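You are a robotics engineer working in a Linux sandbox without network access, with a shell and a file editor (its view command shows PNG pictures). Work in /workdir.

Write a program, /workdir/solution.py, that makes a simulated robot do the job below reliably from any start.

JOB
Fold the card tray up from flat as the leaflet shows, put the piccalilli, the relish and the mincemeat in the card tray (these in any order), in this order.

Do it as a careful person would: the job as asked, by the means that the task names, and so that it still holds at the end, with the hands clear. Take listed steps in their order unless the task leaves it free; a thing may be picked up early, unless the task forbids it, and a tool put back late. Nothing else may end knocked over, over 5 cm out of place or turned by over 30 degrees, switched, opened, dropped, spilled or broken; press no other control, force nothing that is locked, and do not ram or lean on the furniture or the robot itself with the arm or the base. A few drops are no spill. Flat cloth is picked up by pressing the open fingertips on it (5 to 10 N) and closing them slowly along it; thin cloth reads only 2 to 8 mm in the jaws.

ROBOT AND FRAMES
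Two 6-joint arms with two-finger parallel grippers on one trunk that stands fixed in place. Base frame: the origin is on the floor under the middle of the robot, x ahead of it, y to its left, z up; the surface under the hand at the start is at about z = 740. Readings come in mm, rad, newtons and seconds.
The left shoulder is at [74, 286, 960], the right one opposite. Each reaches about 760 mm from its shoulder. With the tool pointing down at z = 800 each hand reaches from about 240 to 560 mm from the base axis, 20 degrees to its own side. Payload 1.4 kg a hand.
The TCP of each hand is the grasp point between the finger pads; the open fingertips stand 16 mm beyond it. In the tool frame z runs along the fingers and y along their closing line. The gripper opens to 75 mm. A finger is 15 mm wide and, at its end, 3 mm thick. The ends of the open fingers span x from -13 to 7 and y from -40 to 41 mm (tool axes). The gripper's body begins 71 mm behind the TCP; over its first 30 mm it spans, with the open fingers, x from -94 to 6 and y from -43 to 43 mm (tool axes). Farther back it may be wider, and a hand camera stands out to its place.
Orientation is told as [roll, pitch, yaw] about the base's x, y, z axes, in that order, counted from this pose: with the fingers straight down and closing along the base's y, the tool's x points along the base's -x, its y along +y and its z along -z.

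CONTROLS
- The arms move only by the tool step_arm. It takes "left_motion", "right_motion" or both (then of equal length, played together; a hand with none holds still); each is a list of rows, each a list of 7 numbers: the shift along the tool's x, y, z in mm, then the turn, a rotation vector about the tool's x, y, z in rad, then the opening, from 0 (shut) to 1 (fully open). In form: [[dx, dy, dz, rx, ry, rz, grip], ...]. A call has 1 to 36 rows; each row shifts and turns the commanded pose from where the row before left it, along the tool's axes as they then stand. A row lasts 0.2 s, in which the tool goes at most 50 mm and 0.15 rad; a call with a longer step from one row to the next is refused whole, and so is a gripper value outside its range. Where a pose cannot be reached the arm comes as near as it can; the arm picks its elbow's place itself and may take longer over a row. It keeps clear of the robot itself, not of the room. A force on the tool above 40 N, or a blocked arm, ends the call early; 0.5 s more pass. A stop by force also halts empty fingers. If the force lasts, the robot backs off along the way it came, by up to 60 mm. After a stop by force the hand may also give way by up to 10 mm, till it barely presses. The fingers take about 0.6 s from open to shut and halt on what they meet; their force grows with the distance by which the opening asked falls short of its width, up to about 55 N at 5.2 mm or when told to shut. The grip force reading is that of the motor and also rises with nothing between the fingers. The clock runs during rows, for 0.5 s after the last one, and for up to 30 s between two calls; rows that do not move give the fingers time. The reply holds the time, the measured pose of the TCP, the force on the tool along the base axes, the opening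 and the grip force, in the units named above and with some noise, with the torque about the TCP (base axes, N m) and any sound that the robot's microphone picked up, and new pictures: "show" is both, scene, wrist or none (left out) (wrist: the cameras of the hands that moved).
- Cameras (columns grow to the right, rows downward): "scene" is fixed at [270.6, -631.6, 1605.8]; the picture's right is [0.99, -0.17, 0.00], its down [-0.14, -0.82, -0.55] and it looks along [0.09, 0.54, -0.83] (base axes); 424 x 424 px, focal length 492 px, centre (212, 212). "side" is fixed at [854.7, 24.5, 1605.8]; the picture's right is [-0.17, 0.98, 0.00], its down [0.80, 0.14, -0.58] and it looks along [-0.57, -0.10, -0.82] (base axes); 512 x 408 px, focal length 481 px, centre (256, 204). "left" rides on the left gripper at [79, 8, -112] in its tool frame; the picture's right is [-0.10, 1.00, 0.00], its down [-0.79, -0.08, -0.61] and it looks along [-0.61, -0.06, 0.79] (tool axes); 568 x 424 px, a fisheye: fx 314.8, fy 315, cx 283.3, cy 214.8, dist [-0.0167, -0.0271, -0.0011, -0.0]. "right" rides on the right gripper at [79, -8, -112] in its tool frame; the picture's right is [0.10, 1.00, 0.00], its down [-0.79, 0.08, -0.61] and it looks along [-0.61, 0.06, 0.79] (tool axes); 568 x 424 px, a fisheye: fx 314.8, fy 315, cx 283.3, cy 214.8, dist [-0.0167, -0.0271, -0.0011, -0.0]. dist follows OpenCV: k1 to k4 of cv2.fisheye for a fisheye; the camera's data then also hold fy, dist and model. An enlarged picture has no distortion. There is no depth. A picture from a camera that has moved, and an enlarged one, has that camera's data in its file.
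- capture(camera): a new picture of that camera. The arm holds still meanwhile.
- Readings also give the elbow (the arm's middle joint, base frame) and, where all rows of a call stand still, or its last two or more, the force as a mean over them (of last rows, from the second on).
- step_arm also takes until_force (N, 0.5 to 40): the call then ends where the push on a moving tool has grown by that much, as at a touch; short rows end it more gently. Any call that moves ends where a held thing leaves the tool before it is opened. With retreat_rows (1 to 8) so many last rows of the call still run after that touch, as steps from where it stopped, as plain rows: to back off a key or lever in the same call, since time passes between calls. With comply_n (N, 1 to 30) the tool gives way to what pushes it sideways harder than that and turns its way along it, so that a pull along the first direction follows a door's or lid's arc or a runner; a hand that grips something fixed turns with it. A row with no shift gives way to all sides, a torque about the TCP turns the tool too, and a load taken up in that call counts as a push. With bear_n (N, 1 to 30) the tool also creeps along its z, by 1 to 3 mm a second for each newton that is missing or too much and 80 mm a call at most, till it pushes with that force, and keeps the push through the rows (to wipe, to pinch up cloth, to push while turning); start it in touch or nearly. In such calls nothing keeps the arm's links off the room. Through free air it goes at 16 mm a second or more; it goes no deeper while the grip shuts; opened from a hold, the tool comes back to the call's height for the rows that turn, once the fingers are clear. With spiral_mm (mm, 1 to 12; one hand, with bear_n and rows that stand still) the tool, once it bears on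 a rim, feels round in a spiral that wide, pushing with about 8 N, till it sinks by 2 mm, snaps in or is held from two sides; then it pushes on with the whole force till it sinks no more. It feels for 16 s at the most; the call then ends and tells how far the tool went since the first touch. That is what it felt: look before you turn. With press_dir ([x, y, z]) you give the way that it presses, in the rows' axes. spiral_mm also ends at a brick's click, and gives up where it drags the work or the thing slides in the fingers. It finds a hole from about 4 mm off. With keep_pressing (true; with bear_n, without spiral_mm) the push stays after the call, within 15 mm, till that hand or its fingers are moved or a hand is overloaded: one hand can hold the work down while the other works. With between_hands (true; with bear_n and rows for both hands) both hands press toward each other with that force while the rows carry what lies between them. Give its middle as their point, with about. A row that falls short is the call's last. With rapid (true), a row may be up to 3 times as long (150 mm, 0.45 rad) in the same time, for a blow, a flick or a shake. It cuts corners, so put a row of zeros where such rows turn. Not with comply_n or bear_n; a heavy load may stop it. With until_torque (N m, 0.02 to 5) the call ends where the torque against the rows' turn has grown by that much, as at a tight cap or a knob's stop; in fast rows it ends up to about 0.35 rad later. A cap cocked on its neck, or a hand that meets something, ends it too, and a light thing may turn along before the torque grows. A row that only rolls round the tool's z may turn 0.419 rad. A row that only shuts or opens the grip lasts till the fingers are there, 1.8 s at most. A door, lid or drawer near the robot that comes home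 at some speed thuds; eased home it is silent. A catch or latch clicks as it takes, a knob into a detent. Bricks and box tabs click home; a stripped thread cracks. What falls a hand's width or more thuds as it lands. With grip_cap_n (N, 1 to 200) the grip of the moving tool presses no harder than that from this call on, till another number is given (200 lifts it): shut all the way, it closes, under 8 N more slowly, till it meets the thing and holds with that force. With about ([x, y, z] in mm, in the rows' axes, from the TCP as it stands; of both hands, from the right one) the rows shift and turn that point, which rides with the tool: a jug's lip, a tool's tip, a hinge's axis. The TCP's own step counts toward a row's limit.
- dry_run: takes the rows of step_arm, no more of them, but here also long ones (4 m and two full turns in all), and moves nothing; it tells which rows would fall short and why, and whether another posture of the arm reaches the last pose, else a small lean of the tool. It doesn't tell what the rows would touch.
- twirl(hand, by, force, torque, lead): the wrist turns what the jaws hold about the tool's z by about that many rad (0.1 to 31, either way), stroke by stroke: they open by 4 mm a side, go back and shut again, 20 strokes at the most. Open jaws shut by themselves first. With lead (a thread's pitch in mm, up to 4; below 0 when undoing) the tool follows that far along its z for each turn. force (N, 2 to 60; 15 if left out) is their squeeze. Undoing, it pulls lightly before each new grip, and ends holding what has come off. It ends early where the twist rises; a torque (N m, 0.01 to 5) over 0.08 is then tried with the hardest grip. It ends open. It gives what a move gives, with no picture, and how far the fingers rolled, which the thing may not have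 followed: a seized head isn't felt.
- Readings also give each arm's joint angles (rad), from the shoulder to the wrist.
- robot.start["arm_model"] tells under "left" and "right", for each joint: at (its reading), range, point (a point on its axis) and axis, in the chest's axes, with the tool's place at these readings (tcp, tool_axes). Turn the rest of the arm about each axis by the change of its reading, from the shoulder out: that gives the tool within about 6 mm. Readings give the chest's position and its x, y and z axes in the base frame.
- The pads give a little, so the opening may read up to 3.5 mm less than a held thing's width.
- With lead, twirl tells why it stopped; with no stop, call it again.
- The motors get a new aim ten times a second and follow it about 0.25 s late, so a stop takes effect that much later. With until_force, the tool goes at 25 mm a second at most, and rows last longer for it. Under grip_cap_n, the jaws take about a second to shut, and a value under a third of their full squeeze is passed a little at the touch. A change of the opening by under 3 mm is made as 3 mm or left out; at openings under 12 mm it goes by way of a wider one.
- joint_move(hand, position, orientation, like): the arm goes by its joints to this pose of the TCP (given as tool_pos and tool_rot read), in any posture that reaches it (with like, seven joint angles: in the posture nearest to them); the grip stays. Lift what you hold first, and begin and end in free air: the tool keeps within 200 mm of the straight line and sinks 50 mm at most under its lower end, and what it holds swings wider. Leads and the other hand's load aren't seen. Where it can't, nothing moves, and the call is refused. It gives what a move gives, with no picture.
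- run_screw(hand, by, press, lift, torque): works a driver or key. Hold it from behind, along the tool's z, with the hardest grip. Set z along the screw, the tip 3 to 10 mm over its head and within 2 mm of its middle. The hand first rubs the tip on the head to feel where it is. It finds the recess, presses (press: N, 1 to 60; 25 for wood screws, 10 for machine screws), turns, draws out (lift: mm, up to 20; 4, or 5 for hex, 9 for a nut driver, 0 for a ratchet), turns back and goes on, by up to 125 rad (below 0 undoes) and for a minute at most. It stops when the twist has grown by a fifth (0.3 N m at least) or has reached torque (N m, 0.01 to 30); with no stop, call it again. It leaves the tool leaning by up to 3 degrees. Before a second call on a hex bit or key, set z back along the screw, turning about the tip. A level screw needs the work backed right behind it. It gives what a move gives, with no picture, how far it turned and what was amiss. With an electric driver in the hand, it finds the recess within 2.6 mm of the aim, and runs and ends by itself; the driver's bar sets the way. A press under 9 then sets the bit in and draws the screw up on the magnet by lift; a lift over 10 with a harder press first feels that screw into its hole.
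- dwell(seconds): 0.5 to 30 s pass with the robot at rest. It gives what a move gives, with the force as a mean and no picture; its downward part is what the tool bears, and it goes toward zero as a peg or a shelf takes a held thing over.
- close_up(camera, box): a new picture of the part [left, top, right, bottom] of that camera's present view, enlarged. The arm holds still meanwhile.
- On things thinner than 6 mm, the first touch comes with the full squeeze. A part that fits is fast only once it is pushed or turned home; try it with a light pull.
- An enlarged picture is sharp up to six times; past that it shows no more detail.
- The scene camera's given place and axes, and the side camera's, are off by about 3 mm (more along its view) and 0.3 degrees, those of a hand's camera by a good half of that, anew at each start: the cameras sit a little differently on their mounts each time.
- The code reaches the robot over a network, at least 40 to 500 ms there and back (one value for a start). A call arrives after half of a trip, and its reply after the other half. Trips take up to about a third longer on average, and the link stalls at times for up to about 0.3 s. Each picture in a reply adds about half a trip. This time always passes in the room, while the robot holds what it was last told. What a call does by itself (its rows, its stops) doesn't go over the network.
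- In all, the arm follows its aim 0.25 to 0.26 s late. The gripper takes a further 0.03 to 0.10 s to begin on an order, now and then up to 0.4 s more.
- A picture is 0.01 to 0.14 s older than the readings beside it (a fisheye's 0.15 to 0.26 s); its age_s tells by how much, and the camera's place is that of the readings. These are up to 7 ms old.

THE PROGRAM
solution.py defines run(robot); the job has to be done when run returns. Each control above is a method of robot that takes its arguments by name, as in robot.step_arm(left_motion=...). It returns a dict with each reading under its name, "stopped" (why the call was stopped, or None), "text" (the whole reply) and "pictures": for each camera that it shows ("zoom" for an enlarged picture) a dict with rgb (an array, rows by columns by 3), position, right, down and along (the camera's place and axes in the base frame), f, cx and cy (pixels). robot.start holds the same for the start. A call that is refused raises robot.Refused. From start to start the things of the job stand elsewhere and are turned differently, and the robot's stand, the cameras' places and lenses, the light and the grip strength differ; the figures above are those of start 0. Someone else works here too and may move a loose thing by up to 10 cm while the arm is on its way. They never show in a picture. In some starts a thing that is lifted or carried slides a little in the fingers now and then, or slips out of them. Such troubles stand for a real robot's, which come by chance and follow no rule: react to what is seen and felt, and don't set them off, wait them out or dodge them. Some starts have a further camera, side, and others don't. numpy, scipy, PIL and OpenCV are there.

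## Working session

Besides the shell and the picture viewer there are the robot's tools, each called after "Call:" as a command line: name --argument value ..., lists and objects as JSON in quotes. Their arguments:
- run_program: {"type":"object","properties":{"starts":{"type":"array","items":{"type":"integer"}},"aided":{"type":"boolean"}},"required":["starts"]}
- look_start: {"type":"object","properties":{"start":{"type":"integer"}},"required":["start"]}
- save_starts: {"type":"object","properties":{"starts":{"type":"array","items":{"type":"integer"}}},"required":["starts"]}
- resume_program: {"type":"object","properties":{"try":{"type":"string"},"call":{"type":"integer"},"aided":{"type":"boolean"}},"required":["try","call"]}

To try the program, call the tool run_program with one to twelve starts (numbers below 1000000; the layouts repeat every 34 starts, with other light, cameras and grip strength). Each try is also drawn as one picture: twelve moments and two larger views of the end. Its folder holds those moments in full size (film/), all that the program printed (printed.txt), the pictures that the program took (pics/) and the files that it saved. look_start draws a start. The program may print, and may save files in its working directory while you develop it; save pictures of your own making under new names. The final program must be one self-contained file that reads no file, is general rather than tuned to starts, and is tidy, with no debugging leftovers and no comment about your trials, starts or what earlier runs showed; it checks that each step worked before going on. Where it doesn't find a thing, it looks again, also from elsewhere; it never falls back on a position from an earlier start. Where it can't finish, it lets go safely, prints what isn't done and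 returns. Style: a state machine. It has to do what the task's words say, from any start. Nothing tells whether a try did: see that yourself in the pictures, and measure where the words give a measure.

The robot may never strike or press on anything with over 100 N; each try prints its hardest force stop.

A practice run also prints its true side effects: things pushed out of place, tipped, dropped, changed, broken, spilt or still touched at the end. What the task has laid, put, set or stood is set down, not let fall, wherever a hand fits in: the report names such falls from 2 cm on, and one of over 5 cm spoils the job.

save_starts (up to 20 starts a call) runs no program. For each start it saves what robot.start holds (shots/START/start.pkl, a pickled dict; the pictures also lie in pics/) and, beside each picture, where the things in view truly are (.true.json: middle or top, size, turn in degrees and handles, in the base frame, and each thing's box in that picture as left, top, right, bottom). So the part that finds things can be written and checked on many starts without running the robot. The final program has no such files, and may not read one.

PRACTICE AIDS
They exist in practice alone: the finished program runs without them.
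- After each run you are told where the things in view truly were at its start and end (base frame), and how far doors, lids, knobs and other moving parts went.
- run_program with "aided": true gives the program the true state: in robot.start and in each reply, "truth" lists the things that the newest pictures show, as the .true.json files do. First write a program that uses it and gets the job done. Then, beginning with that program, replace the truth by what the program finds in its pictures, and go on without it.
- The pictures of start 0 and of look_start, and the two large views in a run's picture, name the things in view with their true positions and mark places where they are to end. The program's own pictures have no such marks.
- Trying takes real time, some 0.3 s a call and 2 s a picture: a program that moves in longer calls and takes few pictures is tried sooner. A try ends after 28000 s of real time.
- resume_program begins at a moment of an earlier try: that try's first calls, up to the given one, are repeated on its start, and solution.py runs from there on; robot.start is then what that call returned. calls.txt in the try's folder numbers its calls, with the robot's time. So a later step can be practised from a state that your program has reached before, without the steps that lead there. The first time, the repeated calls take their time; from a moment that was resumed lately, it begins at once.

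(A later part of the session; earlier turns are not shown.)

```bash
cd /workdir; ls; ls src dev tmp | head -150
```

```text
__pycache__
dev
pics
runs
shots
solution.py
src
start0
tmp
dev:
cal16.py
cal2.py
e1.py
e10.py
e11.py
e12.py
e13.py
e14.py
e15.py
e16.py
e17.py
e18.py
e19.py
e2.py
e20.py
e21.py
e22.py
e23.py
e24.py
e25.py
e26.py
e27.py
e28.py
e29.py
e3.py
e30.py
e31.py
e32.py
e33.py
e34.py
e35.py
e36.py
e37.py
e38.py
e39.py
e4.py
e40.py
e41.py
e42.py
e43.py
e44.py
e45.py
e46.py
e5.py
e6.py
e7.py
e8.py
e9.py
k1.py
k10.py
k11.py
k12.py
k2.py
k3.py
k4.py
k5.py
k6.py
k7.py
k8.py
k9.py
lib.py
lib2.py
lib3.py
lib4.py
survey0.py
vis.py

src:
10_head.py
20_arm.py
30_motion.py
40_tray.py
50_vision.py

tmp:
a.png
b.png
body.npy
build.sh
caps.npy
chk.py
col.py
comp.py
fing.py
fitc.py
fitc2.py
fitc3.py
geo.py
kin.py
log.sh
m0.png
m1.png
m2.png
mk.sh
mkcal.py
mont.py
p1.py
p2.py
p3.py
p4.py
probe.pkl
r1.py
r2.py
r3.py
r4.py
r5.py
r6.py
r7.py
r8.py
r9.py
show.sh
t1.py
t2.py
tile.py
tips.py
top.py
```

```bash
cd /workdir; cat src/10_head.py src/20_arm.py src/30_motion.py
```

```text
"""Folds a card tray up from its flat blank and stands three jars in it.

The hand cameras find the blank, whose known outline also calibrates the arms.
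A state machine then looks at the tray, picks the next step from what it sees,
does that step and looks again.

Lengths are in mm, forces in N and angles in degrees, except joint angles (rad).
The tray's frame has its origin on the table under the middle of the base, x across
the tray away from the robot, y along it to the left and z up.  A long wall is
named by the sign of x (`side`), an end by the sign of y (`end`).
"""
import itertools
import re
from dataclasses import dataclass, field, replace

import cv2
import numpy as np
from scipy import ndimage
from scipy.optimize import least_squares
from scipy.spatial.transform import Rotation

TABLE = 740.0
SIGNS = (1, -1)
HANDS = {1: "left", -1: "right"}


class Trouble(Exception):
    """A step cannot go on; the state machine lets go, looks and decides anew."""


# ---------------------------------------------------------------------- geometry

def vec(*values):
    return np.array(values, float)


def from_rotvec(v):
    return cv2.Rodrigues(np.asarray(v, float))[0]


def to_rotvec(matrix):
    return Rotation.from_matrix(matrix).as_rotvec()


def cos_sin(degrees):
    return vec(np.cos(np.radians(degrees)), np.sin(np.radians(degrees)))


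def rot_x(degrees):
    c, s = cos_sin(degrees)
    return np.array([[1, 0, 0], [0, c, -s], [0, s, c]])


def rot_y(degrees):
    c, s = cos_sin(degrees)
    return np.array([[c, 0, s], [0, 1, 0], [-s, 0, c]])


def rot_z(degrees):
    c, s = cos_sin(degrees)
    return np.array([[c, -s, 0], [s, c, 0], [0, 0, 1]])


def tan(degrees):
    return np.tan(np.radians(degrees))


def norm(v):
    return np.linalg.norm(v, axis=-1)


def segment_gaps(a0, a1, b0, b1):
    """Distances between the segments a0-a1 and b0-b1."""
    u, v, w = a1 - a0, b1 - b0, a0 - b0
    uu, uv, vv, uw, vw = ((p * q).sum(-1) for p, q in ((u, u), (u, v), (v, v), (u, w), (v, w)))
    s = np.clip((uv * vw - vv * uw) / (uu * vv - uv * uv + 1e-6), 0, 1)
    t = np.clip((uv * s + vw) / (vv + 1e-9), 0, 1)
    s = np.clip((uv * t - uw) / (uu + 1e-9), 0, 1)
    return norm(w + s[..., None] * u - t[..., None] * v)


@dataclass(frozen=True)
class Frame:
    """A frame that lies on the table, turned by `yaw` from the base frame."""
    x: float = 0.0
    y: float = 0.0
    yaw: float = 0.0

    @property
    def origin(self):
        return vec(self.x, self.y, TABLE)

    @property
    def axes(self):
        return rot_z(self.yaw)

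    def to_base(self, points):
        return np.asarray(points, float) @ self.axes.T + self.origin

    def from_base(self, points):
        return (np.asarray(points, float) - self.origin) @ self.axes


# -------------------------------------------------------------------------- arms

DOWN = np.diag([-1.0, 1.0, -1.0])       # fingers down, closing along y, camera toward the robot
TIP = vec(0, 0, 16)                     # between the fingertips, in the tool frame
FULL = 75.0                             # widest opening
JOINT_LOW = vec(-2.58, -1.536, 0.035, -1.536, -1.536, -2.059)
JOINT_HIGH = vec(2.58, 2.059, 3.054, 1.536, 1.536, 2.059)
UPPER_ARM, FOREARM, WRIST, HAND = 264.0, vec(-60, 0, 245), 74.0, vec(44, 0, 166.3)
SERVO_STIFFNESS = vec(300, 380, 330, 10, 11, 8) * 1e3         # N mm / rad, seen by the motors
LINK_STIFFNESS = vec(1200, 1200, 1200, 100, 100, 100) * 1e3   # N mm / rad, not seen by them
JOINT_FRICTION = vec(1.5, 2, 1.5, 0.15, 0.15, 0.1) * 1e3      # N mm
PLATFORM_FRONT, PLATFORM_TOP = 161.0, 870.0                   # the arms keep out of this block

# Capsules round the arm: link, one end, other end, radius.
CAPSULES = np.array([
    [0, 0, 0, 0, 3, -3, 264, 48], [1, -42, 5, -30, -72, -2, 9, 86],
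    [1, -63, -4, 59, -43, 2, 244, 29], [1, -67, -1, 244, -58, 2, 258, 46],
    [2, -73, 1, 51, -75, 1, 81, 30], [2, 0, 3, 1, -40, -14, 59, 16],
    [3, -53, 13, -202, -41, -6, -140, 26], [3, -99, -40, -81, -89, 45, -71, 11],
    [3, -18, -45, -79, -15, 49, -86, 10], [3, -100, 0, -56, -2, 7, 3, 9],
    [3, -16, -10, -48, 16, 6, -1, 8], [3, 10, 1, -112, 92, 2, -123, 10]], float)

# Balls round the hand: x, y, z, radius.  A finger's y counts from its pad.
FINGER_BALLS = np.array([
    [1, 3, 12, 5], [1, 4, -8, 6], [-1, 8, -30, 9], [-4, 12, -52, 13], [-14, 3, -3, 5],
    [-28, 3, -16, 5], [-42, 4, -28, 6], [-62, 5, -44, 7], [-85, 6, -58, 8]], float)
BODY_BALLS = np.array([
    [-20, 30, -92, 24], [-20, -30, -92, 24], [-72, 30, -92, 24], [-72, -30, -92, 24],
    [-44, 0, -150, 40], [35, 0, -125, 14], [84, 0, -122, 22]], float)


def across(sign):
    """Fingers down and closing along x, with the camera toward that hand's own side."""
    return rot_z(-90 * sign) @ DOWN


def links(q, sign):
    """Origin and axes of the upper arm, the forearm, the wrist and the tool."""
    q = np.degrees(q)
    swing = rot_z(q[0])
    upper, fore, wrist = (swing @ rot_y(a) for a in np.cumsum(q[1:4]))
    tool = wrist @ rot_x(q[4]) @ rot_z(q[5])
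    shoulder = vec(60, 300 * sign, 960) + 20 * swing[:, 0]
    elbow = shoulder + UPPER_ARM * upper[:, 2]
    pitch = elbow + fore @ FOREARM
    tcp = pitch + WRIST * wrist[:, 2] + tool @ HAND
    return (shoulder, upper), (elbow, fore), (pitch, wrist), (tcp, tool)


def forward(q, sign):
    return links(q, sign)[3]


def inverse(position, axes, sign):
    """Joint angles for a pose of the tool, and the mm of reach that are left there."""
    w = position - axes @ HAND - vec(60, 300 * sign, 960)
    swing = np.arctan2(w[1], w[0])
    m = rot_z(-np.degrees(swing)) @ axes
    pitch = np.arctan2(m[0, 2], m[2, 2]) % (2 * np.pi)
    out = np.hypot(w[0], w[1]) - 20 - WRIST * np.sin(pitch)
    up = w[2] - WRIST * np.cos(pitch)
    span, fore, crook = np.hypot(out, up), norm(FOREARM), np.arctan2(-FOREARM[0], FOREARM[2])
    elbow = np.arccos(np.clip((span**2 - UPPER_ARM**2 - fore**2) / (2 * UPPER_ARM * fore), -1, 1))
    lift = np.arctan2(out, up) - np.arctan2(fore * np.sin(elbow), UPPER_ARM + fore * np.cos(elbow))
    q = vec(swing, lift, elbow + crook, pitch - lift - elbow - crook,
            np.arcsin(np.clip(-m[1, 2], -1, 1)), np.arctan2(m[1, 0], m[1, 1]))
    return q, UPPER_ARM + fore - span


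def jacobian(q, sign):
    (shoulder, upper), (elbow, _), (pitch, wrist), (tcp, tool) = links(q, sign)
    yaw = pitch + WRIST * wrist[:, 2]
    points = np.array([vec(60, 300 * sign, 0), shoulder, elbow, pitch, yaw, yaw])
    axes = np.array([vec(0, 0, 1), upper[:, 1], upper[:, 1], upper[:, 1], wrist[:, 0], tool[:, 2]])
    return np.vstack([np.cross(axes, tcp - points).T, axes.T])


def capsule_ends(q, sign):
    frames = links(q, sign)
    origins = np.array([frames[int(k)][0] for k in CAPSULES[:, 0]])
    axes = np.array([frames[int(k)][1] for k in CAPSULES[:, 0]])
    return [origins + np.einsum("cij,cj->ci", axes, CAPSULES[:, k:k + 3]) for k in (1, 4)]


def gap_between_arms(q_left, q_right):
    (a0, a1), (b0, b1) = capsule_ends(q_left, 1), capsule_ends(q_right, -1)
    gaps = segment_gaps(a0[:, None], a1[:, None], b0[None], b1[None])
    return (gaps - CAPSULES[:, 7][:, None] - CAPSULES[:, 7][None]).min()


def gap_to_platform(q, sign):
    a, b = (ends[3:] for ends in capsule_ends(q, sign))
    p = a + (b - a) * np.linspace(0, 1, 6)[:, None, None]
    gaps = np.hypot(np.maximum(p[..., 0] - PLATFORM_FRONT + 25, 0),
                    np.maximum(p[..., 2] - PLATFORM_TOP + 25, 0))
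    return (gaps - CAPSULES[3:, 7] - 25).min()


def hand_balls(position, axes, opening):
    """Centres and radii of the balls round a hand whose TCP is at `position`."""
    finger = FINGER_BALLS + vec(0, opening / 2, 0, 0)
    balls = np.vstack([finger, finger * vec(1, -1, 1, 1), BODY_BALLS])
    return position + balls[:, :3] @ axes.T, balls[:, 3]


def read_pose(reply, sign):
    hand = HANDS[sign]
    turn = Rotation.from_euler("xyz", reply[hand + "_tool_rot"]).as_matrix()
    return vec(*reply[hand + "_tool_pos"]), turn @ DOWN


@dataclass
class Calibration:
    """How an arm truly differs from its readings."""
    sign: int
    values: np.ndarray = field(default_factory=lambda: np.zeros(15))
    tip_lift: float = 0.0

    # Likely size of the values: joint zeros, shift of the base, shift and turn of the camera.
    SPREAD = vec(.015, .02, .02, .08, .04, .03, 20, 10, 10, 2, 2, 3, .004, .004, .004)

    def true_pose(self, q):
        position, axes = forward(q + self.values[:6], self.sign)
        return position + self.values[6:9] + vec(0, 0, self.tip_lift), axes

    def joints(self, position, axes):
        """The joint readings at a true pose, and the mm of reach that are left."""
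        q, spare = inverse(position - self.values[6:9] - vec(0, 0, self.tip_lift), axes, self.sign)
        return q - self.values[:6], spare

    def camera(self, q):
        """Place of the hand's camera, and its right, down and along as columns."""
        position, axes = self.true_pose(q)
        s = self.sign
        mount = Rotation.from_matrix([[-0.0975 * s, -0.7867, -0.6096],
                                      [0.9952, -0.077 * s, -0.0597 * s],
                                      [0, -0.6125, 0.7904]]).as_matrix()
        place = position - vec(0, 0, self.tip_lift) + axes @ (vec(79, 8 * s, -112) + self.values[9:12])
        return place, axes @ from_rotvec(self.values[12:15]) @ mount


# ------------------------------------------------------------------------ motion

@dataclass
class Way:
    """A waypoint: the tool point `tip` is at `at`, with the tool's axes `axes`.

    The joints are soft, so a force or torque that the tip is to exert is turned
    into a command that lies beyond the pose.  What is None stays as it was,
    except that a waypoint without `force` and `torque` exerts none.
    """
    at: tuple = None
    axes: np.ndarray = None
    opening: float = None
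    rows: int = 1
    tip: np.ndarray = None
    force: tuple = None
    torque: tuple = None
    keep: bool = False


def wait(rows=2, opening=None):
    """Rows in which the pose and the push stay as they are."""
    return Way(opening=opening, rows=rows, keep=True)


@dataclass
class Aim:
    """What an arm is told in one row: true pose, push, opening, and the pose to command."""
    position: np.ndarray
    axes: np.ndarray
    wrench: np.ndarray
    opening: float
    tip: np.ndarray
    command: tuple = None


class Arms:
    """Moves both arms along waypoints that are given in a frame on the table."""

    def __init__(self, robot):
        self.robot = robot
        self.reply = robot.start
        self.frame = Frame()
        self.calibration = {s: Calibration(s) for s in SIGNS}
        self.aim = {}
        self.clicks = 0
        for sign in SIGNS:
            self.take_command(sign, read_pose(self.reply, sign), self.width(sign))

    # ---- readings

    def width(self, sign):
        return min(FULL, self.reply[HANDS[sign] + "_width"])

    def grip_force(self, sign):
        return self.reply[HANDS[sign] + "_grip_force"]

    def joints(self, sign):
        return inverse(*read_pose(self.reply, sign), sign)[0]

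    def motor_torques(self, sign):
        hand = HANDS[sign]
        wrench = np.r_[self.reply[hand + "_wrist_force"], 1e3 * vec(*self.reply[hand + "_wrist_torque"])]
        return -jacobian(self.joints(sign), sign).T @ wrench

    def force(self, sign):
        """The force that the tip exerts, in the frame's axes."""
        jac = jacobian(self.joints(sign), sign)
        lever = read_pose(self.reply, sign)[1] @ self.aim[sign].tip
        per_newton = jac[:3].T + jac[3:].T @ np.cross(lever, np.eye(3)).T
        force = np.linalg.lstsq(per_newton / JOINT_FRICTION[:, None],
                                self.motor_torques(sign) / JOINT_FRICTION, rcond=None)[0]
        return force @ self.frame.axes

    def where(self, sign, tip=None):
        """Where a tool point truly is, in the frame; the last waypoint's tip by default."""
        q = self.joints(sign) - self.motor_torques(sign) / LINK_STIFFNESS
        position, axes = self.calibration[sign].true_pose(q)
        return self.frame.from_base(position + axes @ (self.aim[sign].tip if tip is None else tip))

    # ---- planning

    def take_command(self, sign, command, opening):
        """Go on from a commanded pose, with no push."""
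        position, axes = self.calibration[sign].true_pose(inverse(*command, sign)[0])
        self.aim[sign] = Aim(position, axes, np.zeros(6), opening, TIP, command)

    def recalibrated(self):
        for sign, aim in list(self.aim.items()):
            self.take_command(sign, aim.command, aim.opening)

    def resolve(self, way, last):
        """The aim at the end of a waypoint."""
        tip = last.tip if way.keep else TIP if way.tip is None else way.tip
        axes = last.axes if way.axes is None else self.frame.axes @ way.axes
        point = last.position + last.axes @ tip if way.at is None else self.frame.to_base(way.at)
        wrench = last.wrench
        if not way.keep:
            force, torque = (self.frame.axes @ vec(*(v or (0, 0, 0))) for v in (way.force, way.torque))
            wrench = np.r_[force, np.cross(axes @ tip, force) + torque]
        opening = last.opening if way.opening is None else way.opening
        return Aim(point - axes @ tip, axes, wrench, opening, tip)

    def commanded_joints(self, sign, aim):
        """Joint angles to command for an aim, and the room (about mm) left to their limits."""
        q, spare = self.calibration[sign].joints(aim.position, aim.axes)
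        if aim.wrench.any():
            q = q + jacobian(q, sign).T @ aim.wrench * (1 / SERVO_STIFFNESS + 1 / LINK_STIFFNESS)
        return q, min(3 * spare + 6, 200 * (q - JOINT_LOW).min(), 200 * (JOINT_HIGH - q).min())

    def room(self, sign, ways):
        """The least room that an arm has along these waypoints, to its limits and the platform."""
        aim, least = self.aim[sign], np.inf
        for way in ways:
            aim = self.resolve(way, aim)
            q, room = self.commanded_joints(sign, aim)
            least = min(least, room, gap_to_platform(q, sign))
        return least

    def roomiest(self, options, build, enough=14):
        """The first option whose waypoints {hand: ways} have enough room, else the roomiest."""
        best, most = None, -np.inf
        for option in options:
            room = min(self.room(sign, ways) for sign, ways in build(option).items())
            if room >= enough:
                return option
            if room > most:
                best, most = option, room
        return best

    def interpolate(self, sign, ways):
        """One aim for each row."""
        last, aims = self.aim[sign], []
        for way in ways:
            end = self.resolve(way, last)
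            start, stop = (a.position + a.axes @ end.tip for a in (last, end))
            turn = to_rotvec(last.axes.T @ end.axes)
            command = forward(self.commanded_joints(sign, end)[0], sign)
            rows = int(np.ceil(max(way.rows, norm(command[0] - last.command[0]) / 30, norm(stop - start) / 30,
                                   norm(to_rotvec(last.command[1].T @ command[1])) / 0.11)))
            for part in np.arange(1, rows + 1) / rows:
                axes = last.axes @ from_rotvec(turn * part)
                aim = Aim(start + (stop - start) * part - axes @ end.tip, axes,
                          last.wrench + (end.wrench - last.wrench) * part,
                          last.opening + (end.opening - last.opening) * part, end.tip)
                q, room = self.commanded_joints(sign, aim)
                if room < -12:
                    raise Trouble(f"a pose is out of the {HANDS[sign]} arm's reach")
                aim.command = forward(np.clip(q, JOINT_LOW + 0.01, JOINT_HIGH - 0.01), sign)
                aims.append(aim)
            last = aims[-1]
        return aims

    def as_rows(self, sign, aims):
        (position, axes), rows = self.aim[sign].command, []
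        for aim in aims:
            shift, turn = (aim.command[0] - position) @ axes, to_rotvec(axes.T @ aim.command[1])
            shift, turn = shift / max(1, norm(shift) / 49), turn / max(1, norm(turn) / 0.149)
            position, axes = position + axes @ shift, axes @ from_rotvec(turn)
            aim.command = position, axes
            rows.append([*map(float, shift), *map(float, turn), float(np.clip(aim.opening / FULL, 0, 1))])
        return rows

    # ---- moving

    def note(self, reply):
        self.reply = reply
        for heard in re.findall(r"heard: (.*)", reply["text"]):
            self.clicks += heard.count("click")

    def resync(self):
        """After a stop, work out the commanded poses from the readings and the motors' torques."""
        self.dwell(0.5)
        for sign in SIGNS:
            q = self.joints(sign) + self.motor_torques(sign) / SERVO_STIFFNESS
            self.take_command(sign, forward(q, sign), self.aim[sign].opening)

    def dwell(self, seconds):
        self.note(self.robot.dwell(seconds=seconds))

    def move(self, ways, carrying=False):
        """Play the waypoints {hand: ways} together.

        The robot stops where a grip slackens.  On card that is part of the work and
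        the rest is played; when `carrying` it raises Trouble, as does any other stop.
        """
        plan = {sign: self.interpolate(sign, w) for sign, w in ways.items()}
        length = max(map(len, plan.values()))
        for sign in SIGNS:
            aims = plan.setdefault(sign, [self.aim[sign]])
            aims += aims[-1:] * (length - len(aims))
        done = 0
        while done < length:
            batch = {sign: [replace(a) for a in aims[done:done + 36]] for sign, aims in plan.items()}
            rows = {HANDS[sign] + "_motion": self.as_rows(sign, aims) for sign, aims in batch.items()}
            try:
                self.note(self.robot.step_arm(**rows))
            except self.robot.Refused as refusal:
                raise Trouble(f"a move was refused: {refusal}") from refusal
            stopped, fell_short = self.reply["stopped"], "out of reach" in self.reply["text"]
            row = re.search(r"row (\d+)", stopped or "")
            played = min(int(row[1]) if row else 36, length - done)
            for sign, aims in batch.items():
                self.aim[sign] = aims[played - 1]
            done += played
            if stopped or fell_short:
                self.resync()
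                if fell_short or carrying or "left the tool" not in stopped:
                    raise Trouble(stopped or "a move fell short")

    def land(self, ways, push=9):
        """Set fingertips down {hand: way} by a move straight down; gives where they came to rest."""
        depth = dict.fromkeys(ways, 9)

        def at(sign, height, rows):
            return replace(ways[sign], at=vec(*ways[sign].at) + vec(0, 0, height), rows=rows)

        self.move({s: [at(s, 35, 1), at(s, 10, 2), at(s, -depth[s], 4), wait()] for s in ways})
        for _ in range(4):
            loose = [s for s in ways if -self.force(s)[2] < push]
            if not loose:
                break
            for sign in loose:
                depth[sign] += 3
            self.move({s: [at(s, -depth[s], 2), wait(1)] for s in loose})
        return {sign: self.where(sign) for sign in ways}

    def picture(self, sign):
        picture = self.robot.capture(camera=HANDS[sign])["pictures"][HANDS[sign]]
        return View(picture, self.joints(sign), self.calibration[sign])
```

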